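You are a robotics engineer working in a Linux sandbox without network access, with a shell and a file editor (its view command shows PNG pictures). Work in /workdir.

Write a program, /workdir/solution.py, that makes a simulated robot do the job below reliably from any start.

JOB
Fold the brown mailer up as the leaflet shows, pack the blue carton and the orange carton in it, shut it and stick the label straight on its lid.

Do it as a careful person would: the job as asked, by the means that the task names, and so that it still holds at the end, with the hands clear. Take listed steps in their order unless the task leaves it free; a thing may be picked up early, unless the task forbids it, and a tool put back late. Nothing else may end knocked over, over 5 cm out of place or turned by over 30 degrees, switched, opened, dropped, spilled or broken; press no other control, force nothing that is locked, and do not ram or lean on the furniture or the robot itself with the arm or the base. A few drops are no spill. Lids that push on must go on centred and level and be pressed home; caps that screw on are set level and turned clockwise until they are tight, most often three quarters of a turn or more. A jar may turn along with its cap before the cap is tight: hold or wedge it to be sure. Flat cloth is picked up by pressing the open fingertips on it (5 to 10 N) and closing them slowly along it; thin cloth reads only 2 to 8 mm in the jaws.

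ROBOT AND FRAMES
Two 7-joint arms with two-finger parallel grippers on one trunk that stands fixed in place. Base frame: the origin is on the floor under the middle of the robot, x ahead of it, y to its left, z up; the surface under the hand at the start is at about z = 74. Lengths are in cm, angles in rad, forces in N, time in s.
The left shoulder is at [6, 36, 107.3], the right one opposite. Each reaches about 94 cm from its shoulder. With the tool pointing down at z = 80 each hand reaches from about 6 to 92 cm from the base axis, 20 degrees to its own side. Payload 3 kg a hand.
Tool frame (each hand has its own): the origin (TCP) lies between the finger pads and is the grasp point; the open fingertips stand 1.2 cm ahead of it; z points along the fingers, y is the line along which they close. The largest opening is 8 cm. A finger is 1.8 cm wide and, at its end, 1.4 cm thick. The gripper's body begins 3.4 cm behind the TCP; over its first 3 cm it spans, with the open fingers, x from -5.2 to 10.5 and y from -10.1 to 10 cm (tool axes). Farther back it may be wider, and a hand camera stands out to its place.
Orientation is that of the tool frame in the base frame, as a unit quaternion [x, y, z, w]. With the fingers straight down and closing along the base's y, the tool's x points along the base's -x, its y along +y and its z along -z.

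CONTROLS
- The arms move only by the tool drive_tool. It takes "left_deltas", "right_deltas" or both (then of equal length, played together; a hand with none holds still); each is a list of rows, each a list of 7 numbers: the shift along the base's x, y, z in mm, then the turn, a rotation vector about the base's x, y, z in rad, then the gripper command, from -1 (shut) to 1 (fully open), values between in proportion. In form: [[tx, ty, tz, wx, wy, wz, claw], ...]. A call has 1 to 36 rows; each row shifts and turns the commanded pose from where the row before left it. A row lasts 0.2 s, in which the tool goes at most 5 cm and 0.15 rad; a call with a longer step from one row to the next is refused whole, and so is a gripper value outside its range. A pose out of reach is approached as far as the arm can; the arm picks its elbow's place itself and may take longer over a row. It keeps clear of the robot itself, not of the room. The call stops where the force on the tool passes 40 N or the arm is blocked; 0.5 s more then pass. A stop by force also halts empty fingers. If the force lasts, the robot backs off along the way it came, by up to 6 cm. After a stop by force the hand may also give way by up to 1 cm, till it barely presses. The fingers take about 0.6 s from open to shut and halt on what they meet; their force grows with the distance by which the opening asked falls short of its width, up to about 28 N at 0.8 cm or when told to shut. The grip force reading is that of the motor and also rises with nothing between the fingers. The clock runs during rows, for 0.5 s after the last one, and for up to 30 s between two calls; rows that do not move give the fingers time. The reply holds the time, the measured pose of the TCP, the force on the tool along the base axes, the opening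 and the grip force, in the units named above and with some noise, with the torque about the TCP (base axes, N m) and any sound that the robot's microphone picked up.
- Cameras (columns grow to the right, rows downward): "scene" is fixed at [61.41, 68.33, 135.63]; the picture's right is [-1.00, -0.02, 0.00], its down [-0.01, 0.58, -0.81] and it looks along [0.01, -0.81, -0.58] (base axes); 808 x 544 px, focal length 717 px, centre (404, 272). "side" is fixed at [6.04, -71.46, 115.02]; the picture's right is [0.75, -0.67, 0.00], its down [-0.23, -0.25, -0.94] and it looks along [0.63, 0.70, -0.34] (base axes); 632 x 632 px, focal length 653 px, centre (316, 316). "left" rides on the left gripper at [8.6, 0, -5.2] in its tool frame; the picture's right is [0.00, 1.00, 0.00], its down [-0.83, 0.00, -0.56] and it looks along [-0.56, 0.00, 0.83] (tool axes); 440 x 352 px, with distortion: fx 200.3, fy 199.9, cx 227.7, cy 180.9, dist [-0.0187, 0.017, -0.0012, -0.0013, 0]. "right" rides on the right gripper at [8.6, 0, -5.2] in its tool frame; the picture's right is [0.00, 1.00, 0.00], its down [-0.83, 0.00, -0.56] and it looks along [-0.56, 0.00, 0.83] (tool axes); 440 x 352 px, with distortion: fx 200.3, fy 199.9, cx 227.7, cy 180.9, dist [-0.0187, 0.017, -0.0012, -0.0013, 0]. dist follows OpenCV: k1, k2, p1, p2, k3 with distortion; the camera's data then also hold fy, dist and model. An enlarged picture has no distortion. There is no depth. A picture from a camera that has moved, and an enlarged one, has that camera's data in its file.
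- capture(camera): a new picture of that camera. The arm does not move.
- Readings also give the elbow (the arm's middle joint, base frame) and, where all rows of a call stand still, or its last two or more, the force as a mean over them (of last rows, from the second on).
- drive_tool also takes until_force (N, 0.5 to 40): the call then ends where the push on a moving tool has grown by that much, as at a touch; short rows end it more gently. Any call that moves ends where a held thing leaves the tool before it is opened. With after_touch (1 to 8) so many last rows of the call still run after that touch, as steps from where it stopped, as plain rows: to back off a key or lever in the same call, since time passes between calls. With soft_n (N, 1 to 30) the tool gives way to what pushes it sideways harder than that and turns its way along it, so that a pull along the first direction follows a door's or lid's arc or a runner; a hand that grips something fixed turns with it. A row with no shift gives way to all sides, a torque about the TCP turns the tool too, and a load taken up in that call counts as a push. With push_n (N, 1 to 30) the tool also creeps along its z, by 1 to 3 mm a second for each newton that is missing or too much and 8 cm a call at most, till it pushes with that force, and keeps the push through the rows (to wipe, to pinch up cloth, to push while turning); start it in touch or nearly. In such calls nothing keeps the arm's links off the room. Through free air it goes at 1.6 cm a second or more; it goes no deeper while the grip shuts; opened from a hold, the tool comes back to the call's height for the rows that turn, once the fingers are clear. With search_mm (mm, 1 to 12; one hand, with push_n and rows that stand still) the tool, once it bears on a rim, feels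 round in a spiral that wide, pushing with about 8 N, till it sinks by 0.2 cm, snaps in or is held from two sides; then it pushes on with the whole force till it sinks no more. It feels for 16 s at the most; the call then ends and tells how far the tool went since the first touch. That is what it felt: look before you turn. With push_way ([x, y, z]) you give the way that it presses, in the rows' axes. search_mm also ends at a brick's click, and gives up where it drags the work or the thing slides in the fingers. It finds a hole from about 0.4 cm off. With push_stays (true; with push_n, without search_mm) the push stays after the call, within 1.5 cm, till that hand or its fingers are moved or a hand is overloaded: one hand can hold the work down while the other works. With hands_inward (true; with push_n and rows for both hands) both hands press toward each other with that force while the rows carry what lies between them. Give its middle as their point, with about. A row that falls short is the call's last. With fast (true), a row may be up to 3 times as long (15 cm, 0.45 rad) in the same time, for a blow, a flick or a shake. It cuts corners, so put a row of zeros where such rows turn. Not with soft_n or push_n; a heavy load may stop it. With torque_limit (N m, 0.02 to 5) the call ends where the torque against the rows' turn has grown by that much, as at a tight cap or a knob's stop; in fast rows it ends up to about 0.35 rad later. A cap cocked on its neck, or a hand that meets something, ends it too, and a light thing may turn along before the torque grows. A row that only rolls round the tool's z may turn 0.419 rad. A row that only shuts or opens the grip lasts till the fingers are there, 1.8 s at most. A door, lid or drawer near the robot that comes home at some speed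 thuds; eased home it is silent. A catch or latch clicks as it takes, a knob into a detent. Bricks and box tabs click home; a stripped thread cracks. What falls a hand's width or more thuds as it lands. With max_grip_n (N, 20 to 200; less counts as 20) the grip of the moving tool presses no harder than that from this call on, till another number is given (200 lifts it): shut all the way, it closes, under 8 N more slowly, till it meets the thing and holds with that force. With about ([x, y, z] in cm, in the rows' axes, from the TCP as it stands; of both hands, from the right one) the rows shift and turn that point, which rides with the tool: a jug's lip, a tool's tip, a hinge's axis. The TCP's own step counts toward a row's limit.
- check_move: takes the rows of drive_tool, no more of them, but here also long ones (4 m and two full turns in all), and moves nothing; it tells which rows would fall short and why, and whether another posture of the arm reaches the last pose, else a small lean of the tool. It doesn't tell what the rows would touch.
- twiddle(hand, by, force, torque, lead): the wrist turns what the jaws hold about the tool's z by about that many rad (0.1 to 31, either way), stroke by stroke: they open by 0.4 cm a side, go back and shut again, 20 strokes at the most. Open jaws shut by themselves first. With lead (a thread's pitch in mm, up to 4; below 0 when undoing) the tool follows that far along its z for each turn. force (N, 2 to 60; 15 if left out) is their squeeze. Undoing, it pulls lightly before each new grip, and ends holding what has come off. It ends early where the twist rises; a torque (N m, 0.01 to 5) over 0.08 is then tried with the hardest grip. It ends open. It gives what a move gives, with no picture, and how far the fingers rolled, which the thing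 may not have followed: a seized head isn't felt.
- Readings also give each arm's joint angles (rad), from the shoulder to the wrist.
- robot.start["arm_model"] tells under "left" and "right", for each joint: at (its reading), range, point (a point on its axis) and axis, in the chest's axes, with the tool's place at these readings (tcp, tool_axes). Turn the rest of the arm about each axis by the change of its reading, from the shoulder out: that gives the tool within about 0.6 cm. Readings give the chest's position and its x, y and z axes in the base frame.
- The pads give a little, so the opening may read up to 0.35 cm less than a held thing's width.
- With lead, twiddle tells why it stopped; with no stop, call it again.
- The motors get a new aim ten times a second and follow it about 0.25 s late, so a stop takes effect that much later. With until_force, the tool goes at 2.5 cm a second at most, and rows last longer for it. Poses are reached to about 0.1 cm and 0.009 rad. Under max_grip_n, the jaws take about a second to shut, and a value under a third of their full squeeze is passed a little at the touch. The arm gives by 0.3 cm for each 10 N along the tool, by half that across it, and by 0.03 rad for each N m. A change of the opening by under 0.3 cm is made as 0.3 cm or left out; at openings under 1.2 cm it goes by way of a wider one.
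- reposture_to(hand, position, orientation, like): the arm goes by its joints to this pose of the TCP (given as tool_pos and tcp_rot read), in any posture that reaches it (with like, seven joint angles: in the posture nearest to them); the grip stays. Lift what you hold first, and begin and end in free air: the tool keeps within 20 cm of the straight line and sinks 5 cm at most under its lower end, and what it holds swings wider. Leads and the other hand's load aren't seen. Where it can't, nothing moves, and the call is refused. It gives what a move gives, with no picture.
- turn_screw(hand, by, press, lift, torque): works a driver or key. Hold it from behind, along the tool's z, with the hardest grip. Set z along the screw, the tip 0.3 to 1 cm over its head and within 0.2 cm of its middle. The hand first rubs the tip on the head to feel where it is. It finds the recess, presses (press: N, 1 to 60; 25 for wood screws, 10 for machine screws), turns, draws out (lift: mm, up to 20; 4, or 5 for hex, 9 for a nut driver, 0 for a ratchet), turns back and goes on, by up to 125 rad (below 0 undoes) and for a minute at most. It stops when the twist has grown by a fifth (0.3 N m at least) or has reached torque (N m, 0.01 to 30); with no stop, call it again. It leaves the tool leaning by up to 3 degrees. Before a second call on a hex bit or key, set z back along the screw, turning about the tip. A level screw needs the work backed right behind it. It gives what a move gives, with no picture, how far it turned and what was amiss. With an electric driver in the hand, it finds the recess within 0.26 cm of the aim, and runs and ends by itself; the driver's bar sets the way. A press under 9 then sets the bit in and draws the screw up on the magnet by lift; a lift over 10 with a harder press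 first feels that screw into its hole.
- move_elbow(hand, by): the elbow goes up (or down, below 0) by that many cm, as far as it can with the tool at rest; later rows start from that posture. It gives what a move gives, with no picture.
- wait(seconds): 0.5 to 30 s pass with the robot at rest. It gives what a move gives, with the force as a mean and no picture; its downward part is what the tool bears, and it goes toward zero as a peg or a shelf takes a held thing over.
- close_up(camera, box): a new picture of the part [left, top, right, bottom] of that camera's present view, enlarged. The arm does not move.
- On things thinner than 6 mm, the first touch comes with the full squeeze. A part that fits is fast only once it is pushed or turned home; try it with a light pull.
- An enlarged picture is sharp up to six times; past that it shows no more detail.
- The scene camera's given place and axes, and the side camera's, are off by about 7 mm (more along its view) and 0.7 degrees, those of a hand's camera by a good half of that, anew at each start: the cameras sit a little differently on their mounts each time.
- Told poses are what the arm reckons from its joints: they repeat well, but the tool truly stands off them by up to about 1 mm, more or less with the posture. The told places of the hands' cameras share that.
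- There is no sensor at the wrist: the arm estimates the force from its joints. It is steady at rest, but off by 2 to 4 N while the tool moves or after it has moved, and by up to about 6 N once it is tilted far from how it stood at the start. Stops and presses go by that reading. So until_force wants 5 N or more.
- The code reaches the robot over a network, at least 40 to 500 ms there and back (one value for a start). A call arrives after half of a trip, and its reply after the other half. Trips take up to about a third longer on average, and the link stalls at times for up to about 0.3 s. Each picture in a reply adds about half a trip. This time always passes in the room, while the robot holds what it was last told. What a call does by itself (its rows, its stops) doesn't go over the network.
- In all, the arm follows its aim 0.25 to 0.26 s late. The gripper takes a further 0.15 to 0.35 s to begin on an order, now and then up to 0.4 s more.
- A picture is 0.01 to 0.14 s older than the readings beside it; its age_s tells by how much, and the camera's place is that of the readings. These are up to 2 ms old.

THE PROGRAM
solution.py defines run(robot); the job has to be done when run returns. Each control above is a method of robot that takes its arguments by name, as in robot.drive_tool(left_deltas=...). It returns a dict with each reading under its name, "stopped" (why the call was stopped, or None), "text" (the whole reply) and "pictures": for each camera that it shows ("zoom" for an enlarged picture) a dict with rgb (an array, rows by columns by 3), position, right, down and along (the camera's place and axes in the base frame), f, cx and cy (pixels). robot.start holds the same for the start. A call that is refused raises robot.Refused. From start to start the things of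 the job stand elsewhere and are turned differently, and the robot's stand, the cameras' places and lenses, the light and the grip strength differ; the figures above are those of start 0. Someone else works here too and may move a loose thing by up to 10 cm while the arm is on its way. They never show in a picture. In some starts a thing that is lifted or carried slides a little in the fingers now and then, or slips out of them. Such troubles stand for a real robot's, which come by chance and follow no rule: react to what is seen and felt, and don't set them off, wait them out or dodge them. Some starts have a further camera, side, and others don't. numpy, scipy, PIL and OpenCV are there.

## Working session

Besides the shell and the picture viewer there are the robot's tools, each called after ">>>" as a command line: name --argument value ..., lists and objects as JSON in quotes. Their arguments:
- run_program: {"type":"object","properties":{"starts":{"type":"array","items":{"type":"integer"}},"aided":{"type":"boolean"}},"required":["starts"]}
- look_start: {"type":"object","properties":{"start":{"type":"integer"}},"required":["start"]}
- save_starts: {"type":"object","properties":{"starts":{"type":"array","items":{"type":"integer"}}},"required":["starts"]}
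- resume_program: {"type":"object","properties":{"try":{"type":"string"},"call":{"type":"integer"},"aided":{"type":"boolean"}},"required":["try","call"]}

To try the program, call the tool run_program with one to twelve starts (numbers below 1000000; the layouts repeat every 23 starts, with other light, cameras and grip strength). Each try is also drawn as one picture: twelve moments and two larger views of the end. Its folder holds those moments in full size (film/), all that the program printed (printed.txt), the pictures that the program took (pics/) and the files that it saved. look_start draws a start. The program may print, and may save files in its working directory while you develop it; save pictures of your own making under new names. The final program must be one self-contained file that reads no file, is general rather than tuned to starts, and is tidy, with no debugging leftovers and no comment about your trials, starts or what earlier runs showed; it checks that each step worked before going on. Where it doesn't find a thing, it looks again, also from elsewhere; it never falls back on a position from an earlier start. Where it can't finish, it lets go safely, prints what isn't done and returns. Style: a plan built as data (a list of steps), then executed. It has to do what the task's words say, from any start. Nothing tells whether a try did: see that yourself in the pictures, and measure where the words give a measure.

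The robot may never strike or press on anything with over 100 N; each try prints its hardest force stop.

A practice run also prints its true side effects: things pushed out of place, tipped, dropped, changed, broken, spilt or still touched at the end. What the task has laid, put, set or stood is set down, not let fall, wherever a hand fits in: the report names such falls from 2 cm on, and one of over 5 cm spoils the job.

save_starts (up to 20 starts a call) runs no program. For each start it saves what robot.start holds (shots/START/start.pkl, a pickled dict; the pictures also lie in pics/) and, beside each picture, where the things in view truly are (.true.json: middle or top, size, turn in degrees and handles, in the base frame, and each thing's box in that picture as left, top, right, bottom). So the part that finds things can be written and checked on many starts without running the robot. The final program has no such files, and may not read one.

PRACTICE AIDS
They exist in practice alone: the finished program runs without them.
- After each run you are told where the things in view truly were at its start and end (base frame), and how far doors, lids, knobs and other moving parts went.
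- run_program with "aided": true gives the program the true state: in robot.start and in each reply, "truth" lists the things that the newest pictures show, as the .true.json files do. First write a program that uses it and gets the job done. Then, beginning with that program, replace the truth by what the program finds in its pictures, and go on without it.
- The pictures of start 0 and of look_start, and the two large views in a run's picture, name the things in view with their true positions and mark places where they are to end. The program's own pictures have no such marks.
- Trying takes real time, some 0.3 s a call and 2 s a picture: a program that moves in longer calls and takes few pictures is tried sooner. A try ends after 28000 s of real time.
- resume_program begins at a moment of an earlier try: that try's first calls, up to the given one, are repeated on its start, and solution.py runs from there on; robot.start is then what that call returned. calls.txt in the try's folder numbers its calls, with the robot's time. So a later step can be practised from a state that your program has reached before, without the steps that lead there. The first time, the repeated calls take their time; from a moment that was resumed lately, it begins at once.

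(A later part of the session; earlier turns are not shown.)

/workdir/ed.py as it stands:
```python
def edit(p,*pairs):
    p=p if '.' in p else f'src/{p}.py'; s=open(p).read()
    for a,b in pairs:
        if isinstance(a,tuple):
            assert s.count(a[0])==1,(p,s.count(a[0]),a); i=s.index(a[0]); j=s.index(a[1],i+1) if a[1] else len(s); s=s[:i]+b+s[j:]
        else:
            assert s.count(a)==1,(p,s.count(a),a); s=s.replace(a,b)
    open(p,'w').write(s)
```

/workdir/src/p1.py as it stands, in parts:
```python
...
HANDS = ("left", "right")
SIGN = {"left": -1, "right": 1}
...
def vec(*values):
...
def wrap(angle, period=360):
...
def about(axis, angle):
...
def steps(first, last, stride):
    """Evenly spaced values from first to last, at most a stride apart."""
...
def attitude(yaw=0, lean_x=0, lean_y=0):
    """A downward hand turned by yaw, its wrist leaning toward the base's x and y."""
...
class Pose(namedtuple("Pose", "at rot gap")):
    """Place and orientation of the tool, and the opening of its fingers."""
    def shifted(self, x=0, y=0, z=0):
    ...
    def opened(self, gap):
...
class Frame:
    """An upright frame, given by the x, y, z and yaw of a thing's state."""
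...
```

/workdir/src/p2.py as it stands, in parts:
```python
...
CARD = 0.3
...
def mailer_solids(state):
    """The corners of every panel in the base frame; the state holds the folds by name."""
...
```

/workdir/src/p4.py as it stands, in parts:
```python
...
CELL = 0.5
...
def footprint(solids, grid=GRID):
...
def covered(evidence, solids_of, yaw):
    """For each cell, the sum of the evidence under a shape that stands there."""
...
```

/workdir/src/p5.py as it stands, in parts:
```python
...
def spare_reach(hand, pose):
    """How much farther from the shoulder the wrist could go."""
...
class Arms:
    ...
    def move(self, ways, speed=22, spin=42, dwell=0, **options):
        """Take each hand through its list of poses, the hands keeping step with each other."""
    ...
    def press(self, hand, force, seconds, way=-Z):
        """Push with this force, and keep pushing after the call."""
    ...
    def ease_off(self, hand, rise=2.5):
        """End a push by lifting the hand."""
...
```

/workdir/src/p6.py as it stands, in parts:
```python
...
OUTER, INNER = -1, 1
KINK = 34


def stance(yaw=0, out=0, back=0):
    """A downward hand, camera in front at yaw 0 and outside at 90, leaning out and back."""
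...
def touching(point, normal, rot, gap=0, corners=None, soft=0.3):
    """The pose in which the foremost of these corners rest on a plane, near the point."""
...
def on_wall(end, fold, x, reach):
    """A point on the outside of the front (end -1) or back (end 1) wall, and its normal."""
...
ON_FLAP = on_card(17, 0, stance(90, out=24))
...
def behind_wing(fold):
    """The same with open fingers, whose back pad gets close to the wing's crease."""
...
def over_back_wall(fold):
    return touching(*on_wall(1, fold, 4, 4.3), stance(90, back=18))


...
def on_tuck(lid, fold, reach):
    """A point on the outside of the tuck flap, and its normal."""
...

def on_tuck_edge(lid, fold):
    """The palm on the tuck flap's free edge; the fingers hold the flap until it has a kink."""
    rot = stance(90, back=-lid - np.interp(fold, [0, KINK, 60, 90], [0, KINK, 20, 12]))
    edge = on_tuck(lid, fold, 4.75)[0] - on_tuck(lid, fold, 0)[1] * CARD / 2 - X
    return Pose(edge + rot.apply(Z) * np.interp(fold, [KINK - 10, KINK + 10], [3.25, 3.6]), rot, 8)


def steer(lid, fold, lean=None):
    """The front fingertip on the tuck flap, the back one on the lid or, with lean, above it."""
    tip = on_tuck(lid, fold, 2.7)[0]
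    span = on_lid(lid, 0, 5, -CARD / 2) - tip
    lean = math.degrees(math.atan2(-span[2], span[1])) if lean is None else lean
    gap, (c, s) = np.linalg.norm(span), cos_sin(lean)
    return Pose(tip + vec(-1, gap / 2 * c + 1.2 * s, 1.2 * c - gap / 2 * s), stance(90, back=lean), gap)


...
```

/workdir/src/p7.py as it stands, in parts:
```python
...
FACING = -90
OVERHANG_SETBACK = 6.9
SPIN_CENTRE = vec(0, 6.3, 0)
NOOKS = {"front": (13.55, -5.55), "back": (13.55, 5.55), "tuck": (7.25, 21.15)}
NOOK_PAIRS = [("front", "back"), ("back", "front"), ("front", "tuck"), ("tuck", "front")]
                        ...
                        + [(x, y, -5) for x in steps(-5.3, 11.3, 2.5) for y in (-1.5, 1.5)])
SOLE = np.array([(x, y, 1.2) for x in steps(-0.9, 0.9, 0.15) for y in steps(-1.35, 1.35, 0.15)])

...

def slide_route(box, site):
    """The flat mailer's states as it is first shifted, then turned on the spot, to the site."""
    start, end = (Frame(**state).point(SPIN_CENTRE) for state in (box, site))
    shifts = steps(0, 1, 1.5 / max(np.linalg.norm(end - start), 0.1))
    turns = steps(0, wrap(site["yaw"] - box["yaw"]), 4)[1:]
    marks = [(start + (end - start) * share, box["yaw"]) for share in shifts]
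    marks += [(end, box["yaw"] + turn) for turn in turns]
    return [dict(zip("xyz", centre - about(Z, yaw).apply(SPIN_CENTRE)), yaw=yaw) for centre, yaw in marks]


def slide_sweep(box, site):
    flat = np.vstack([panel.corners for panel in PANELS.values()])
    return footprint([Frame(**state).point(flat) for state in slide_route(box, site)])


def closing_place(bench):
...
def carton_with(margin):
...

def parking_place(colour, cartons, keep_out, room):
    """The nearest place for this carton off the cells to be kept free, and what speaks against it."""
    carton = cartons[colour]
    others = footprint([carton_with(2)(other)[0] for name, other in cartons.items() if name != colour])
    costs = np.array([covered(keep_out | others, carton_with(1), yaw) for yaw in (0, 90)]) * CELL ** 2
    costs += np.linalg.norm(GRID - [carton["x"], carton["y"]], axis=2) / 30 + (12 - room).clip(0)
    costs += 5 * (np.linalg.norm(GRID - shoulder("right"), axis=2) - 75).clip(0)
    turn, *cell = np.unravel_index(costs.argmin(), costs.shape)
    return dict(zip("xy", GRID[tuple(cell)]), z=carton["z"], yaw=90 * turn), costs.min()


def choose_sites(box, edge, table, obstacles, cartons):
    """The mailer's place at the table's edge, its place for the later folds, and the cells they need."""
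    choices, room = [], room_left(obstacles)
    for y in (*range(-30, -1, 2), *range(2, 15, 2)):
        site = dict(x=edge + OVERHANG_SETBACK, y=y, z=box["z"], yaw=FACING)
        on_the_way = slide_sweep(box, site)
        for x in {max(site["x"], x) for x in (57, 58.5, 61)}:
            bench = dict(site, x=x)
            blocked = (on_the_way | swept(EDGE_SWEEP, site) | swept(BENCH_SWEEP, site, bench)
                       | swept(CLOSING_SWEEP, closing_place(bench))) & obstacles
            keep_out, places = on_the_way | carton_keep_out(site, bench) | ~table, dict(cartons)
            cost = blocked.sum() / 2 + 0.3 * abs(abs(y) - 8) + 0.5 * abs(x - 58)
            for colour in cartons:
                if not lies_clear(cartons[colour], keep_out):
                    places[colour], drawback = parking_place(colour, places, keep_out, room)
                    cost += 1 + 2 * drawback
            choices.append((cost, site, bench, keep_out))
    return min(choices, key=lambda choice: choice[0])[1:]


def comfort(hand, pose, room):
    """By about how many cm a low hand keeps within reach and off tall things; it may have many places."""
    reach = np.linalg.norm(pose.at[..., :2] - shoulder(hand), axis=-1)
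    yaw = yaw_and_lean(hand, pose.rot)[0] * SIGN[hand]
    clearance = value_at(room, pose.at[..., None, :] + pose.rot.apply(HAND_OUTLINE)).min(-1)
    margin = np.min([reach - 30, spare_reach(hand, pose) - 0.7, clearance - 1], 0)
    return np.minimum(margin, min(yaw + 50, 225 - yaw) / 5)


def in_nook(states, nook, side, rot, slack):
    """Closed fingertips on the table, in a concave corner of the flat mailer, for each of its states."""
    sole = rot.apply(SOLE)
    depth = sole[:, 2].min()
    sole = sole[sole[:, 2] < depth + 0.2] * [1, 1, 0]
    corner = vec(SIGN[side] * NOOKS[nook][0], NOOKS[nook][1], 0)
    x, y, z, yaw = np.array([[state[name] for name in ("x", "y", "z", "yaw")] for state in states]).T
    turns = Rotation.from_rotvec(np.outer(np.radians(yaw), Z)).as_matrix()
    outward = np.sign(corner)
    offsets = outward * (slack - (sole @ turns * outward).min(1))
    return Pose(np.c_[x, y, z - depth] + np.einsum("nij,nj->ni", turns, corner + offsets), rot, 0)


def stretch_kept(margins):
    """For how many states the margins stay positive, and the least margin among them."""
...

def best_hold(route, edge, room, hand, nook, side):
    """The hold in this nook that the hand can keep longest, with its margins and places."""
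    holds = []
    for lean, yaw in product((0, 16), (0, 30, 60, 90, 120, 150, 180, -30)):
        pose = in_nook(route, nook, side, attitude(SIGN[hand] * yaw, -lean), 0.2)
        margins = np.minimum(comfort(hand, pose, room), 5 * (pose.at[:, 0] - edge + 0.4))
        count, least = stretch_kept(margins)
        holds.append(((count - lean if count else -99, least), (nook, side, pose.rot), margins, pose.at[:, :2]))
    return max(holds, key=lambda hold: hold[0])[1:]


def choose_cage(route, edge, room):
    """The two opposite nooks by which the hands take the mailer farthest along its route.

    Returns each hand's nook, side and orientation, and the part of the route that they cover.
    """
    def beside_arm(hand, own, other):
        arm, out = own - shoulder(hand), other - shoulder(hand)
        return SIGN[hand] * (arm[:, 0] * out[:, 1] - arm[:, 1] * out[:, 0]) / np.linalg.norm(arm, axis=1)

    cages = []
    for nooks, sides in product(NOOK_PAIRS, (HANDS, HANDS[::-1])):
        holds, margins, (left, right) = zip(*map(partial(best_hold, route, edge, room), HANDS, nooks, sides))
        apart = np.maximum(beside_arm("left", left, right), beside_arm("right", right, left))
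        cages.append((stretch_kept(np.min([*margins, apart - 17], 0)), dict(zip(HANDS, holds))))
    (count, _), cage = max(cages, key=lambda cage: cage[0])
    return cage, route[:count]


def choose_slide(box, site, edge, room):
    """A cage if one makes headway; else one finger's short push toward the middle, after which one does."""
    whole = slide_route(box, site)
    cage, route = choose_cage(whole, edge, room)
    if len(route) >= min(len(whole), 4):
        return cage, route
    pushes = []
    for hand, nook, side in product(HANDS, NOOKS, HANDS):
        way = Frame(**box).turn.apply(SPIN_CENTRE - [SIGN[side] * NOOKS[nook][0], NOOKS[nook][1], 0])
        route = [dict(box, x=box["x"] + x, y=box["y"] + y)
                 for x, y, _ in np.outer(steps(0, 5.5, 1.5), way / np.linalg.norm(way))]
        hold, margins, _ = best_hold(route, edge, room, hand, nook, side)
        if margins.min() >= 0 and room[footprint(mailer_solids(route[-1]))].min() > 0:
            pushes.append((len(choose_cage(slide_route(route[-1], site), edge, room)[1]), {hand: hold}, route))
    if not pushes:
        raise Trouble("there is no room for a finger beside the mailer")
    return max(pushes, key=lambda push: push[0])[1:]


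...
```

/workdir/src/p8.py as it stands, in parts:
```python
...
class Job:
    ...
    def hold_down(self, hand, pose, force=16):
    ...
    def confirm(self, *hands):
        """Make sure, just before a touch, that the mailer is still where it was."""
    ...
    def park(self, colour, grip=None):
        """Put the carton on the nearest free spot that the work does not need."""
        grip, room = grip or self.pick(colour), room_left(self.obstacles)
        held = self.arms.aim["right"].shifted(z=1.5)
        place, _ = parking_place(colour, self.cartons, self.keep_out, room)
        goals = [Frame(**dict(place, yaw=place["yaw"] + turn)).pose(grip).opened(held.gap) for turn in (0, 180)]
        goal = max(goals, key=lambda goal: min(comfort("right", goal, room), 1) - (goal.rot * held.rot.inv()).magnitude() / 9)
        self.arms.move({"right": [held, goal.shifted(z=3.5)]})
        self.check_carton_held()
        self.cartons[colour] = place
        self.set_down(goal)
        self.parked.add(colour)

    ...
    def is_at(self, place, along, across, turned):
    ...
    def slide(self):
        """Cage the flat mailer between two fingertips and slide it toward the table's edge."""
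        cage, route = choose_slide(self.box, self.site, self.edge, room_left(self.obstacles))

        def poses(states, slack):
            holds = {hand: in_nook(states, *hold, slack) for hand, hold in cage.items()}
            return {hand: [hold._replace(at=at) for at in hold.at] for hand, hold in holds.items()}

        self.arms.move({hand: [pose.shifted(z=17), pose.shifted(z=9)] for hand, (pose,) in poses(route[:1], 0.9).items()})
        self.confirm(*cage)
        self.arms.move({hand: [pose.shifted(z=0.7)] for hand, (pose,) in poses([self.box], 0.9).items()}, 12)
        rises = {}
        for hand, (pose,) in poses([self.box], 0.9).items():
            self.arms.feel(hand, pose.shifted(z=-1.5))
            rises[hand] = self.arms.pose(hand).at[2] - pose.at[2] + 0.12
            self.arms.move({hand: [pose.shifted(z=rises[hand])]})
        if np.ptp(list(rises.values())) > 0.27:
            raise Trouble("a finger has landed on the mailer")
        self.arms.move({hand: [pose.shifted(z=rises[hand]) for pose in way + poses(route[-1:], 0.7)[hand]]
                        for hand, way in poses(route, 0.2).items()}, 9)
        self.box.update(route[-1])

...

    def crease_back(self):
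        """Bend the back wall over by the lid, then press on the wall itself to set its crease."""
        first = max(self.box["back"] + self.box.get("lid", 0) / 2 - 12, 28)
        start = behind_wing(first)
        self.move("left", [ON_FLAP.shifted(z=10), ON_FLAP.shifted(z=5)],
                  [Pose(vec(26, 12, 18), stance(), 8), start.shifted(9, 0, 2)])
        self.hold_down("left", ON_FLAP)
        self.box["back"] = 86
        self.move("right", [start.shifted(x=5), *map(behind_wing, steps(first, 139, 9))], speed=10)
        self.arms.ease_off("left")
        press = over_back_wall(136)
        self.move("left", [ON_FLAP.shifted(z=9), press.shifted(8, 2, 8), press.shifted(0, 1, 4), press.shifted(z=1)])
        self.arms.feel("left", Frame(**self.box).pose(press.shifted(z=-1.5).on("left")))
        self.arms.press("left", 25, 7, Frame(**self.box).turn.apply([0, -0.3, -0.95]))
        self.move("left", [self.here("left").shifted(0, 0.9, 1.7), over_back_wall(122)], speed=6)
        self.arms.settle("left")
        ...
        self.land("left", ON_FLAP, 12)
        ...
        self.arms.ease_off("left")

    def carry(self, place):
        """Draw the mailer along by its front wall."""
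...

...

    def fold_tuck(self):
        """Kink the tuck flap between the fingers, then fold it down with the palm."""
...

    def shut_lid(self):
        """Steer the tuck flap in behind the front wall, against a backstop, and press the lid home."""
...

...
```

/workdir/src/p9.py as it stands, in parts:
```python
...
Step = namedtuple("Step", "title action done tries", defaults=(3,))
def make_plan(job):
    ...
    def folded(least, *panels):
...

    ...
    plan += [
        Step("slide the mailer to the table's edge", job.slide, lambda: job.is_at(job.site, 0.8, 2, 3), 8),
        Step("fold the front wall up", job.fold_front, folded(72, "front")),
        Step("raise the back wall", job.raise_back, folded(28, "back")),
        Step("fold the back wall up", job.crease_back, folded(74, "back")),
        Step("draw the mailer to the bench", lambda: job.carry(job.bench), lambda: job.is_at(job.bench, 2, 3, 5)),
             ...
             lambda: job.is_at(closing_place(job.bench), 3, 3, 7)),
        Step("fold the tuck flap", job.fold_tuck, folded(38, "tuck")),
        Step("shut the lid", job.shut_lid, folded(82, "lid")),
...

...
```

```bash
cd /workdir && cat > /tmp/e2.py <<'E'
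from ed import edit
edit('p7',("OVERHANG_SETBACK = 6.9","OVERHANG_SETBACK = 6.7"),
 ('{"front": (13.55, -5.55), "back": (13.55, 5.55),','{"front": (13.55, -5.3), "back": (13.55, 5.3),'),
 ("SOLE = np.array(","SOLE_HEIGHT = 0.11\nSOLE = np.array("),
 ("def parking_place(colour, cartons, keep_out, room):","def parking_place(colour, cartons, keep_out, table, room):"),
 ("costs = np.array([covered(keep_out | others, carton_with(1), yaw) for yaw in (0, 90)]) * CELL ** 2","drawbacks = (keep_out + 20 * (others | ~table)) * CELL ** 2\n    costs = np.array([covered(drawbacks, carton_with(1), yaw) for yaw in (0, 90)])"),
 ("parking_place(colour, places, keep_out, room)","parking_place(colour, places, keep_out, table, room)"),
 ("spare_reach(hand, pose) - 0.7","spare_reach(hand, pose) - 1.2"),
 ("np.c_[x, y, z - depth]","np.c_[x, y, z - depth + SOLE_HEIGHT]"),
 (("def best_hold","def choose_cage"),'''def best_hold(route, edge, room, hand, nook, side, rots=None):
    """The hold in this nook that the hand can keep longest, with its margins and places."""
    holds = []
    for rot in rots or [attitude(SIGN[hand] * yaw) for yaw in (0, 30, 60, 90, 120, 150, 180, -30)]:
        pose = in_nook(route, nook, side, rot, 0.9)
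        margins = np.minimum(comfort(hand, pose, room), 5 * (pose.at[:, 0] - edge + 1.1))
        holds.append((stretch_kept(margins), (nook, side, rot), margins, pose.at[:, :2]))
    return max(holds, key=lambda hold: hold[0])[1:]


'''),
 (("    for hand, nook, side in product(HANDS, NOOKS, HANDS):","    if not pushes:"),'''    for hand, nook, side, lean in product(HANDS, NOOKS, HANDS, (0, 9, 18)):
        way = Frame(**box).turn.apply(SPIN_CENTRE - [SIGN[side] * NOOKS[nook][0], NOOKS[nook][1], 0])
        route = [dict(box, x=box["x"] + x, y=box["y"] + y)
                 for x, y, _ in np.outer(steps(0, 5.5, 1.5), way / np.linalg.norm(way))]
        leaning = [about(Z, math.degrees(math.atan2(way[1], way[0]))) * attitude(yaw, lean) for yaw in (0, 180)]
        hold, margins, _ = best_hold(route, edge, room, hand, nook, side, lean and leaning)
        if margins.min() >= 0 and room[footprint(mailer_solids(route[-1]))].min() > 0:
            onward = choose_cage(slide_route(route[-1], site), edge, room)[1]
            pushes.append((len(onward) - lean / 9, {hand: hold}, route))
'''))
edit('p8',("parking_place(colour, self.cartons, self.keep_out, room)","parking_place(colour, self.cartons, self.keep_out, self.table, room)"),
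 (("        self.arms.move({hand: [pose.shifted(z=0.7)]","        self.box.update(route[-1])"),'''        landing = poses([self.box], 0.9)
        self.arms.move({hand: [pose.shifted(z=1)] for hand, (pose,) in landing.items()}, 12)
        self.arms.move(landing, 2, until_force=8)
        self.arms.move({hand: way + poses(route[-1:], 0.7)[hand] for hand, way in poses(route, 0.2).items()}, 9)
'''),
 (("    def crease_back","    def carry"),'''    def fold_back(self):
        """Bend the back wall over by the lid, then press on the wall itself to set its crease."""
        fold = self.box["back"]
        start = behind_wing(max(fold + self.box.get("lid", 0) / 2 - 12, 28))
        self.move("left", [ON_FLAP.shifted(z=10), ON_FLAP.shifted(z=5)],
                  [Pose(vec(26, 12, 18), stance(), 8), start.shifted(9, 0, 2)] if fold < 62 else None)
        self.hold_down("left", ON_FLAP)
        self.box["back"] = 86
        if fold < 62:
            self.move("right", [start.shifted(x=5), start, *map(behind_wing, steps(fold, 136, 9))], speed=10, dwell=2)
            self.move("right", [*map(behind_wing, steps(136, 58, 9)), behind_wing(56).shifted(9, 0, 2),
                                Pose(vec(26, 14, 16), stance(60), 0)], speed=14)
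        start = over_back_wall(58)
        self.move("right", [start.shifted(24, 3, 8), start.shifted(15, 2, 1), start])
        self.move("right", [over_back_wall(angle) for angle in steps(58, 140, 10)], speed=8)
        self.arms.press("right", 24, 7)
        self.arms.ease_off("right", 1.5)
        self.move("right", [*map(over_back_wall, steps(120, 66, 14)), over_back_wall(66).shifted(22, 2, 4)], speed=12)
        self.arms.ease_off("left")

'''),
 (("    def fold_tuck","    def shut_lid"),'''    def kink_tuck(self):
        """Take the tuck flap deep between the fingers and bend it forward."""
        fold = self.box.get("tuck", 0)
        start = tuck_grip(self.box.get("lid", 0), fold)
        self.move("left", [start.opened(8).shifted(x=10, z=7), start.opened(8).shifted(z=7)])
        self.confirm("left")
        self.box.update(lid=0, tuck=25)
        self.move("left", [start.opened(8)], speed=8)
        self.move("left", [start], dwell=0.2)
        self.move("left", [tuck_grip(-2, angle).shifted(z=-0.3) for angle in steps(fold, 52, 9)],
                  speed=4, spin=20, dwell=2)
        self.move("left", [tuck_grip(-2, 40), tuck_grip(-2, 28)], speed=6)
        self.move("left", [tuck_grip(-2, 28).opened(8)], dwell=0.6)
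        self.move("left", [tuck_grip(-2, 28).opened(8).shifted(y=-1.5, z=7)], speed=12)

    def fold_tuck(self):
        """Fold the kinked tuck flap down with the palm."""
        fold = self.box["tuck"]
        start = on_tuck_edge(self.box.get("lid", 0), fold).shifted(z=0.6)
        self.move("left", [start.shifted(x=10, z=6), start.shifted(z=6)])
        self.confirm("left")
        self.box.update(lid=2, tuck=48)
        self.move("left", [start], speed=8)
        self.move("left", [on_tuck_edge(4, angle) for angle in steps(fold + 10, 90, 9)], speed=3, dwell=1.6)
        self.move("left", [*(on_tuck_edge(4, angle) for angle in (75, 60, 45)), on_tuck_edge(4, 45).shifted(z=7)],
                  speed=10)

'''))
edit('p6',("KINK = 34\n",""),
 ("return touching(*on_wall(1, fold, 4, 4.3), stance(90, back=18))","\"\"\"Closed fingers that push the back wall over from behind.\"\"\"\n    return touching(*on_wall(1, fold, 1, 4.1), stance(180, back=np.interp(fold, [58, 110], [46, 35])))"),
 (("def on_tuck_edge","def steer"),'''def tuck_grip(lid, fold):
    """Fingers shut on the tuck flap, their tips near its crease."""
    point, normal = on_tuck(lid, fold, 1.7)
    return Pose(point - normal * CARD / 2 - X, stance(90, back=-lid - fold), 0)


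def on_tuck_edge(lid, fold):
    """The palm on the tuck flap's free edge."""
    rot = stance(90, back=-np.interp(fold, [20, 90], [0, 10]))
    return Pose(on_tuck(lid, fold, 4.7)[0] + vec(-1, 0.6, 0) + 3.55 * rot.apply(Z), rot, 8)


'''))
edit('p9',("job.crease_back","job.fold_back"),("job.is_at(job.site, 0.8, 2, 3)","job.is_at(job.site, 0.9, 2.5, 4.5)"),
 ("        Step(\"fold the tuck flap\"","        Step(\"kink the tuck flap\", job.kink_tuck, folded(17, \"tuck\")),\n        Step(\"fold the tuck flap\""))
E
PYTHONPATH=. python3 /tmp/e2.py && python3 b.py && cat t25.py t28.py | head -50; python3 t25.py 1 | tail -30
```

```text
"""cage planner on perturbed layouts"""
from dry import *
import ka
rng=np.random.default_rng(int(sys.argv[1]))
for n in range(23):
    r=Fake(n); j=r.job=Dry(r); j.n=n; j.force=None; j.survey(); room=room_left(j.obstacles); b0=dict(j.box); out=[]
    for t in range(4):
        for _ in range(50):
            d=rng.uniform(-7,7,2)*(t>0); b=dict(b0,x=b0['x']+d[0],y=b0['y']+d[1],yaw=b0['yaw']+rng.uniform(-20,20)*(t>0))
            if t==0 or(room[footprint(mailer_solids(b))].min()>1 and b['x']>j.edge+10): break
        j.box=b; seq=''; cl=9
        try:
            while not j.is_at(j.site,.8,2,3) and len(seq)<8:
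                cage,route=choose_slide(j.box,j.site,j.edge,room); seq+=str(len(cage)); j.box.update(route[-1])
                if t==0 and len(cage)==2:
                    P={h:in_nook(route,*cage[h],.2) for h in HANDS}
                    cl=min(cl,*[AR.armarm(*[ka.ik3(h,P[h]._replace(at=P[h].at[i]))[0] for h in HANDS])[0][0] for i in (0,len(route)//2,-1)])
        except Trouble: seq+='X'
        out.append(seq+(f'({cl:.0f})' if t==0 else ''))
    print(n,*out,end=' | ')
from ka import *
import pickle,zlib,sys
from PIL import Image
ims=[]
for d in sorted(glob.glob(f'runs/{sys.argv[1]}*')):
    S=pickle.loads(zlib.decompress(open(d+'/state_01.pk','rb').read()))['job']
    im=np.full(GRID.shape[:2]+(3,),255,np.uint8); im[S['table']]=(170,230,190); im[S['keep_out']&S['table']]=(230,230,150); im[footprint(mailer_solids(S['box']))]=(200,170,120); im[S['obstacles']]=0
    im[footprint(mailer_solids(S['site']))]//=2
    for k,col in(('blue',(0,0,255)),('orange',(255,100,0))): im[footprint(block(*CARTON)(S['cartons'][k]))]=col
    im=np.ascontiguousarray(im[::-1,::-1]); cv2.putText(im,d[-3:],(3,15),0,.5,(255,0,0)); ims.append(im)
    print(d[-3:],S['site']['y'],S['bench']['x'],[(c[:2],yaw_and_lean(h,c[2]).round().tolist()) for h,c in choose_slide(S['box'],S['site'],S['edge'],room_left(S['obstacles']))[0].items()])
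ims+=[ims[0]*0]*(-len(ims)%4); Image.fromarray(np.vstack([np.hstack(ims[i:i+4]) for i in range(0,len(ims),4)])).save('v/a.png')
0 12(9) 212 12 12 | 1 2(9) 2 2 2 | 2 22(9) 22 2 2 | 3 22(9) 22 22 22 | 4 22(9) 22 22 12 | 5 2(9) 2 2 2 | 6 2(9) 2 2 2 | 7 2(9) 2 2 2 | 8 22(9) 22 22 22 | 9 222(9) 222 222 X | 10 21212121(9) 21212121 21212121 21212121 | 11 22(9) 22 22 212 | 12 12(9) 2 2 2 | 13 22(9) 22 22 22 | 14 21212121(9) 21212121 21212121 21212121 | 15 222(9) 222 22 222 | 16 22(9) 22 22 22 | 17 1X(9) 2 11X 2 | 18 21212121(9) 21212121 11111X 111111X | 19 2(9) 222 222 2 | 20 22(9) 222 12 112 | 21 22(9) 122 2 2 | 22 222(9) 222 222 222 | 
```

```bash
cd /workdir && cat > /tmp/e3.py <<'E'
from ed import edit
edit('p7',(("def slide_route","def slide_sweep"),'''def slide_route(box, site):
    """The flat mailer's states as it is shifted, turned on a spot within easy reach, and put on the site."""
    def line(first, last):
        return np.linspace(first, last, 1 + math.ceil(np.linalg.norm(last - first) / 1.5))

    start, end = (Frame(**state).point(SPIN_CENTRE) for state in (box, site))
    turn = wrap(site["yaw"] - box["yaw"])
    spot = end - X * np.clip(end[0] - 55, 0, 6) * (abs(turn) > 15)
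    marks = [(centre, box["yaw"]) for centre in line(start, spot)]
    marks += [(spot, box["yaw"] + angle) for angle in steps(0, turn, 4)[1:]]
    marks += [(centre, box["yaw"] + turn) for centre in line(spot, end)[1:]]
    return [dict(zip("xyz", centre - about(Z, yaw).apply(SPIN_CENTRE)), yaw=yaw) for centre, yaw in marks]


'''),
 ("def best_hold(route, edge, room,","def best_hold(route, room,"),
 ("np.minimum(comfort(hand, pose, room), 5 * (pose.at[:, 0] - edge + 1.1))","comfort(hand, pose, room)"),
 ("def choose_cage(route, edge, room)","def choose_cage(route, room)"),("partial(best_hold, route, edge, room)","partial(best_hold, route, room)"),
 ("def choose_slide(box, site, edge, room)","def choose_slide(box, site, room)"),("choose_cage(whole, edge, room)","choose_cage(whole, room)"),
 ("best_hold(route, edge, room, hand, nook, side, lean","best_hold(route, room, hand, nook, side, lean"),("site), edge, room)[1]","site), room)[1]"))
edit('p8',("choose_slide(self.box, self.site, self.edge, room_left","choose_slide(self.box, self.site, room_left"))
edit('t25.py',("j.site,j.edge,room","j.site,room"),("j.site,.8,2,3","j.site,.9,2.5,4.5"))
edit('t28.py',("S['site'],S['edge'],","S['site'],"))
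E
PYTHONPATH=. python3 /tmp/e3.py && python3 b.py && python3 t25.py 1; echo; python3 t25.py 2
```

```text
0 22(9) 222 12 22 | 1 2(9) 2 2 2 | 2 2(9) 2 2 2 | 3 22(9) 22 22 22 | 4 22(9) 22 22 22 | 5 2(9) 2 2 2 | 6 2(9) 2 2 2 | 7 2(9) 2 2 2 | 8 2(6) 2 2 2 | 9 22(9) 22 22 X | 10 22(9) 22 22 22 | 11 22(9) 22 22 22 | 12 12(9) 2 2 2 | 13 22(9) 22 22 22 | 14 22(9) 22 22 22 | 15 22(9) 22 22 22 | 16 22(9) 2 2 22 | 17 1X(9) 2 11X 2 | 18 22(9) 22 22 22 | 19 2(9) 2 2 2 | 20 22(9) 222 22 122 | 21 2(9) 122 2 2 | 22 22(9) 22 22 22 | 
0 22(9) 2 22 22 | 1 2(9) 2 2 2 | 2 2(9) 2 2 2 | 3 22(9) 22 22 22 | 4 22(9) 22 22 22 | 5 2(9) 2 2 2 | 6 2(9) 2 2 2 | 7 2(9) 2 2 2 | 8 2(6) 2 22 12 | 9 22(9) 22 22 22 | 10 22(9) 22 22 22 | 11 22(9) 22 22 22 | 12 12(9) 2 2 2 | 13 22(9) 22 222 22 | 14 22(9) 22 22 22 | 15 22(9) 22 22 122 | 16 22(9) 2 22 2 | 17 1X(9) 122 12 2 | 18 22(9) 22 22 22 | 19 2(9) 12 12 2 | 20 22(9) 22 22 22 | 21 2(9) 2 2 2 | 22 22(9) 22 22 22 | 
```

```bash
cd /workdir; ls; wc -l src/*.py; cat b.py
```

```text
__pycache__
arms.py
b.py
ch.py
dev.py
dry.py
e1.py
e10.py
e11.py
e12.py
e13.py
e14.py
e15.py
e16.py
e17.py
e18.py
e19.py
e2.py
e20.py
e21.py
e22.py
e23.py
e24.py
e25.py
e26.py
e27.py
e3.py
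e4.py
e5.py
e6.py
e7.py
e8.py
e9.py
ed.py
ex.py
geom.py
ka.py
kin.py
lay.py
lg.py
lib.py
mk.sh
mon.py
ortho.py
pics
runs
s1.py
s2.py
shots
show.py
solution.py
src
start0
t1.py
t10.py
t11.py
t12.py
t13.py
t14.py
t15.py
t16.py
t17.py
t18.py
t19.py
t2.py
t20.py
t21.py
t22.py
t23.py
t24.py
t25.py
t26.py
t27.py
t28.py
t29.py
t3.py
t4.py
t5.py
t6.py
t7.py
t8.py
t9.py
tr.py
v
  111 src/p1.py
   69 src/p2.py
  171 src/p3.py
  108 src/p4.py
  125 src/p5.py
  214 src/p6.py
  195 src/p7.py
  503 src/p8.py
   67 src/p9.py
 1563 total
"""b.py [final] | [upto=N] [truth=0] [from=RUNDIR:STEP] [extra=file]"""
import sys,glob,base64,pickle,zlib,py_compile
src=''.join(open(f).read() for f in sorted(glob.glob('src/p*.py')))
cfg={}; extra=''
for a in sys.argv[1:]:
    if a=='final': cfg=None; break
    k,v=a.split('=',1)
    if k=='from':
        d,n=v.split(':'); d=glob.glob(f'runs/{d}*'); assert len(d)==1,d
        raw=open(f'{d[0]}/state_{int(n):02d}.pk','rb').read(); cfg['state']=base64.b64encode(raw).decode(); print('resume',d[0][5:],'call',pickle.loads(zlib.decompress(raw))['n'])
    elif k=='extra': extra=open(v).read()
    elif k=='after': cfg[k]=v
    else: cfg[k]=int(v)
if cfg is not None: src+=f'\nCFG={cfg!r}\n'+open('dev.py').read()+extra
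open('solution.py','w').write(src); py_compile.compile('solution.py',doraise=True)
```

```bash
cd /workdir; cat src/p1.py src/p2.py src/p3.py
```

```text
"""Fold a mailer box, pack two cartons in it, shut it and stick a label on its lid.

Lengths are in cm, angles in degrees. Most hand poses are written in the frame of
the thing that is worked on. The mailer's frame has its origin on the table under
the middle of the floor panel, x to the right along the long side, y toward the
lid and z up. Poses are written for the right hand and mirrored for the left one.
"""
import math
import re
from collections import namedtuple
from contextlib import suppress
from functools import partial
from itertools import product

import cv2
import numpy as np
from scipy import ndimage
from scipy.spatial.transform import Rotation

HANDS = ("left", "right")
SIGN = {"left": -1, "right": 1}
OTHER = {"left": "right", "right": "left"}
X, Y, Z = np.eye(3)


class Trouble(Exception):
    """A step did not come out as it should."""


# ---------------------------------------------------------------- frames and poses

def vec(*values):
    return np.array(values, float)


def cos_sin(angle):
    return math.cos(math.radians(angle)), math.sin(math.radians(angle))


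def wrap(angle, period=360):
    return (angle + period / 2) % period - period / 2


def about(axis, angle):
    return Rotation.from_rotvec(np.asarray(axis) * math.radians(angle))


def steps(first, last, stride):
    """Evenly spaced values from first to last, at most a stride apart."""
    return np.linspace(first, last, 1 + max(1, math.ceil(abs(last - first) / stride)))


def attitude(yaw=0, lean_x=0, lean_y=0):
    """A downward hand turned by yaw, its wrist leaning toward the base's x and y."""
    lean = Rotation.from_rotvec(np.radians([-lean_y, lean_x, 0]))
    return lean * about(Z, yaw) * about(Y, 180)


def yaw_and_lean(hand, rot):
    """The arguments of attitude, with the yaw on the branch this hand's wrist can take."""
    up = -rot.apply(Z)
    across = math.hypot(up[0], up[1])
    lean = up[:2] / max(across, 1e-12) * math.degrees(math.atan2(across, up[2]))
    ahead = -(Rotation.from_rotvec(np.radians([lean[1], -lean[0], 0])) * rot).apply(X)
    middle = 65 * SIGN[hand]
    return vec(middle + wrap(math.degrees(math.atan2(ahead[1], ahead[0])) - middle), *lean)


class Pose(namedtuple("Pose", "at rot gap")):
    """Place and orientation of the tool, and the opening of its fingers."""

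    def shifted(self, x=0, y=0, z=0):
        return self._replace(at=self.at + vec(x, y, z))

    def level(self, z):
        return self._replace(at=vec(self.at[0], self.at[1], z))

    def opened(self, gap):
        return self._replace(gap=gap)

    def turned(self, turn, pivot):
        return Pose(pivot + turn.apply(self.at - pivot), turn * self.rot, self.gap)

    def on(self, hand):
        """A right-hand pose as it is for this hand."""
        if hand == "right":
            return self
        flip = np.diag([-1.0, 1, 1])
        rot = Rotation.from_matrix(flip @ self.rot.as_matrix() @ np.diag([1.0, -1, 1]))
        return Pose(flip @ self.at, rot, self.gap)


class Frame:
    """An upright frame, given by the x, y, z and yaw of a thing's state."""

    def __init__(self, x, y, z, yaw, **_):
        self.origin, self.turn = vec(x, y, z), about(Z, yaw)

    def point(self, points):
        return self.origin + self.turn.apply(points)

    def local_point(self, points):
        return self.turn.inv().apply(points - self.origin)

    def pose(self, pose):
        return Pose(self.point(pose.at), self.turn * pose.rot, pose.gap)

    def local_pose(self, pose):
        return Pose(self.local_point(pose.at), self.turn.inv() * pose.rot, pose.gap)


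# ---------------------------------------------------------------- shapes of the things

CARD = 0.3
CARTON = (4.6, 6.8, 2.2)
LABEL = (5.0, 7.5)
FEEDER_HEIGHT = 7.5

Panel = namedtuple("Panel", "parent hinge axis corners")


def prism(outline, low, high):
    return np.array([(x, y, z) for z in (low, high) for x, y in outline], float)


def rectangle(left, right, front, back):
    return [(left, front), (right, front), (right, back), (left, back)]


def cut_blank():
    """The mailer's convex panels as they lie flat, each hinged to an earlier one."""
    panels = {}

    def add(name, parent, hinge, axis, outline):
        panels[name] = Panel(parent, vec(*hinge, CARD / 2), vec(*axis, 0), prism(outline, 0, CARD))

    add("floor", None, (0, 0), (1, 0), rectangle(-8.87, 8.87, -5.42, 5.42))
    add("front", "floor", (0, -5.42), (-1, 0), rectangle(-8.55, 8.55, -10.7, -5.42))
    add("back", "floor", (0, 5.42), (1, 0), rectangle(-8.55, 8.55, 5.42, 10.7))
    add("lid", "back", (0, 10.7), (1, 0), rectangle(-7.75, 7.75, 10.7, 21.15))
    tuck = [(7.25, 21.15), (7.25, 23.6), (7.07, 24.5), (6.58, 25.23), (5.85, 25.72), (4.95, 25.9)]
    add("tuck", "lid", (0, 21.15), (1, 0), [(s * x, y) for s in (1, -1) for x, y in tuck])
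    ear = [(8.55, 5.7), (13.15, 5.7), (13.55, 6.1), (13.55, 8.9), (11, 10.4), (8.55, 10.5)]
    wing = [(7.75, 20.65), (12.1, 19.05), (12.1, 15.5), (11.1, 13.6), (9.35, 11.6), (7.75, 10.8)]
    inner = [(14.83, -5.2), (20.1, -4.85), (20.1, 4.85), (14.83, 5.2)]
    for side, s in SIGN.items():
        for name, parent, hinge, outline in (
                ("front ear", "front", 8.55, [(x, -y) for x, y in ear]),
                ("back ear", "back", 8.55, ear),
                ("outer", "floor", 8.87, rectangle(8.87, 14.07, -5.55, 5.55)),
                ("top", f"{side} outer", 14.07, rectangle(14.07, 14.83, -5.2, 5.2)),
                ("inner", f"{side} top", 14.83, inner),
                ("wing", "lid", 7.75, wing)):
            add(f"{side} {name}", parent, (s * hinge, 0), (0, -s), [(s * x, y) for x, y in outline])
    return panels


PANELS = cut_blank()


def mailer_solids(state):
    """The corners of every panel in the base frame; the state holds the folds by name."""
    frame = Frame(state["x"], state["y"], state["z"], state["yaw"])
    placed = {None: (frame.turn.as_matrix(), frame.origin)}
    solids = []
    for name, panel in PANELS.items():
        turn, origin = placed[panel.parent]
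        fold = cv2.Rodrigues(panel.axis * math.radians(state.get(name, 0)))[0]
        turn, origin = turn @ fold, origin + turn @ (panel.hinge - fold @ panel.hinge)
        placed[name] = turn, origin
        solids.append(panel.corners @ turn.T + origin)
    return solids


def block(width, length, height):
    """The solids function of a plain block that stands on its frame's origin."""
    corners = prism(rectangle(-width / 2, width / 2, -length / 2, length / 2), 0, height)
    return lambda state: [Frame(**state).point(corners)]


# ---------------------------------------------------------------- pictures

COLOURS = {  # ranges of hue, saturation and brightness in a white-balanced picture
    "card": ((20, 55), (0.2, 0.66), (0.08, 1.5)),
    "table": ((135, 190), (0.3, 1.0), (0.08, 1.5)),
    "orange": ((5, 28), (0.58, 1.0), (0.15, 1.5)),
    "blue": ((205, 240), (0.35, 1.0), (0.3, 1.5)),
    "white": ((0, 360), (0.0, 0.16), (0.55, 1.5)),
    "dark": ((0, 360), (0.0, 0.45), (0.0, 0.45)),
}
NEAR = 6.0


def sample(image, pixels):
    """The image's values at these pixels, interpolated."""
    flat = np.ascontiguousarray(pixels, np.float32).reshape(-1, pixels.shape[-2], 2)
    values = cv2.remap(image, flat, None, cv2.INTER_LINEAR, borderMode=cv2.BORDER_REPLICATE)
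    return values.reshape(pixels.shape[:-1] + image.shape[2:])


def blobs(mask, least):
    """The mask's connected patches of at least so many pixels, the largest first."""
    count, labels, stats, _ = cv2.connectedComponentsWithStats(mask.astype(np.uint8))
    order = sorted(range(1, count), key=lambda i: -stats[i, cv2.CC_STAT_AREA])
    return [labels == i for i in order if stats[i, cv2.CC_STAT_AREA] >= least]


def hull_of(mask):
    filled = np.zeros(mask.shape, np.uint8)
    return cv2.fillConvexPoly(filled, cv2.convexHull(cv2.findNonZero(mask.astype(np.uint8))), 1) > 0


class View:
    """A picture, freed of distortion and colour cast, and the camera that took it."""

    def __init__(self, camera, picture, mount=np.zeros(6)):
        self.camera, self.mount = camera, mount
        self.focal = vec(picture["f"], picture.get("fy", picture["f"]))
        self.centre = vec(picture["cx"], picture["cy"]) - 0.5
        self.position = vec(*picture["position"])
        self.axes = np.array([picture["right"], picture["down"], picture["along"]], float)
        rgb = picture["rgb"].astype(np.float32) / 255
        if "dist" in picture:
            lens = np.vstack([np.c_[np.diag(self.focal), self.centre], Z])
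            maps = cv2.initUndistortRectifyMap(lens, vec(*picture["dist"]), None, lens,
                                               rgb.shape[1::-1], cv2.CV_32FC1)
            rgb = cv2.remap(rgb, *maps, cv2.INTER_LINEAR, borderMode=cv2.BORDER_REPLICATE)
        _, saturation, value = cv2.split(cv2.cvtColor(rgb, cv2.COLOR_RGB2HSV))
        greys = rgb[(saturation < 0.2) & (value > 0.25) & (value < 0.95)]
        if len(greys) > 500:
            rgb = rgb / np.median(greys / greys.mean(1, keepdims=True), 0)
        self.rgb = cv2.GaussianBlur(rgb, (0, 0), 0.6)
        self.hsv = cv2.cvtColor(self.rgb, cv2.COLOR_RGB2HSV)
        self.size = vec(*rgb.shape[1::-1])

    def mask(self, colour):
        low, high = np.array(COLOURS[colour]).T
        return ((self.hsv >= low) & (self.hsv <= high)).all(2)

    def placement(self, error=0):
        """The camera's position and axes, its mount being off by a shift and a turn."""
        mount = self.mount + error
        turn = cv2.Rodrigues(np.radians(mount[3:]))[0]
        return self.position + mount[:3] @ self.axes, turn.T @ self.axes

    def project(self, points, error=0):
        position, axes = self.placement(error)
        local = (points - position) @ axes.T
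        return self.centre + self.focal * local[..., :2] / np.maximum(local[..., 2:], NEAR)

    def on_plane(self, pixels, height):
        """Where the rays through these pixels meet a level plane."""
        position, axes = self.placement()
        flat = (pixels - self.centre) / self.focal
        rays = np.concatenate([flat, np.ones(flat.shape[:-1] + (1,))], -1) @ axes
        return position + rays * (height - position[2]) / np.minimum(rays[..., 2:], -1e-3)

    def holds(self, pixels, border=3):
        return ((pixels >= border) & (pixels <= self.size - 1 - border)).all(-1)

    def draw(self, solids):
        mask = np.zeros(self.rgb.shape[:2], np.uint8)
        for corners in solids:
            hull = cv2.convexHull(np.round(self.project(corners) * 16).astype(np.int32))
            cv2.fillConvexPoly(mask, hull, 1, shift=4)
        return mask

    def outline(self, solids, error=0):
        """Samples along the solids' common silhouette: corner pairs, shares and normals."""
        drawn = self.draw(solids).astype(np.float32)
        rows, first = [], 0
        for corners in solids:
            pixels = self.project(corners, error)
            ring = cv2.convexHull(pixels.astype(np.float32), returnPoints=False).ravel()
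            for a, b in zip(ring, np.roll(ring, -1)):
                along = pixels[b] - pixels[a]
                length = np.linalg.norm(along)
                if 5 < length < 2000:
                    normal = vec(along[1], -along[0]) / length
                    rows += [(first + a, first + b, share, *normal)
                             for share in steps(2 / length, 1 - 2 / length, 3 / length)]
            first += len(corners)
        rows = np.array(rows).reshape(-1, 5)
        edges = Edges(rows[:, 0].astype(int), rows[:, 1].astype(int), rows[:, 2:3], rows[:, 3:])
        at = edges.pixels(self.project(np.vstack(solids), error))
        outside = at[:, None] + edges.normal[:, None] * vec(2.5, 4.5)[:, None]
        keep = self.holds(at, 5) & (sample(drawn, outside).max(1) < 0.3) if len(at) else []
        return Edges(*(part[keep] for part in edges))


class Edges(namedtuple("Edges", "first second share normal")):
    def pixels(self, corner_pixels):
        return corner_pixels[self.first] * (1 - self.share) + corner_pixels[self.second] * self.share


def edge_offsets(view, inside, at, normal, reach):
    """How far along each normal the region really ends, or nan where it does not."""
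    along = np.arange(-reach, reach + 0.1, 0.5)
    profile = sample(inside, at[:, None] + normal[:, None] * along[:, None])
    ends = (profile[:, :-1] >= 0.5) & (profile[:, 1:] < 0.5)
    distance = np.where(ends, np.abs(along[:-1] + 0.25), np.inf)
    rough = along[distance.argmin(1)] + 0.25
    span = np.arange(-2.75, 2.8, 0.5)
    colours = sample(view.rgb, at[:, None] + normal[:, None] * (rough[:, None] + span)[..., None])
    tint = colours - colours.mean(2, keepdims=True)
    near, far = tint[:, :2].mean(1), tint[:, -2:].mean(1)
    contrast = np.maximum(((near - far) ** 2).sum(1), 1e-6)
    share = ((tint - far[:, None]) * (near - far)[:, None]).sum(2) / contrast[:, None]
    return np.where(ends.any(1), rough + (share.clip(0, 1).mean(1) - 0.5) * 6, np.nan)


def fit_outline(views, regions, solids_of, state, spread, reaches=(8, 5, 3, 2, 2)):
    """Adjust the state until the model's silhouette lies on the regions' borders.

    spread names the free values and how far each may be off; a name (camera, i) is
    one of the six errors of that camera's mount. Returns the new state and the
    share of the silhouette that was found where the model has it.
    """
    names, prior = list(spread), np.array([state.get(name, 0.0) for name in spread])
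    sigma, values, matched = np.array(list(spread.values()), float), prior.copy(), 0.0
    regions = [region.astype(np.float32) for region in regions]

    def error(trial, view):
        return np.array([trial.get((view.camera, i), 0.0) for i in range(6)])

    for reach in reaches:
        trials = [{**state, **dict(zip(names, values + nudge))}
                  for nudge in [0, *np.diag(sigma) * 0.01]]
        solids = [solids_of(trial) for trial in trials]
        slopes, misses = [], []
        for view, region in zip(views, regions):
            edges = view.outline(solids[0], error(trials[0], view))
            if len(edges.first):
                at = np.array([edges.pixels(view.project(np.vstack(corners), error(trial, view)))
                               for trial, corners in zip(trials, solids)])
                slopes.append(((at[1:] - at[0]) * edges.normal).sum(2).T / 0.01)
                misses.append(edge_offsets(view, region, at[0], edges.normal, reach))
        if not misses:
            break
        slopes, misses = np.vstack(slopes), np.concatenate(misses)
        found = np.isfinite(misses)
        slopes, misses, change = slopes[found], misses[found], np.zeros(len(names))
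        for _ in range(4):
            weights = 0.5 / (1 + ((misses - slopes @ change) / (reach / 4)) ** 2) ** 2
            change = np.linalg.solve(slopes.T * weights @ slopes + np.eye(len(names)),
                                     slopes.T * weights @ misses + (prior - values) / sigma)
        values = values + change * sigma
        matched = (np.abs(misses - slopes @ change) < 1.2).sum() / len(found)
    return {**state, **dict(zip(names, values))}, matched
```

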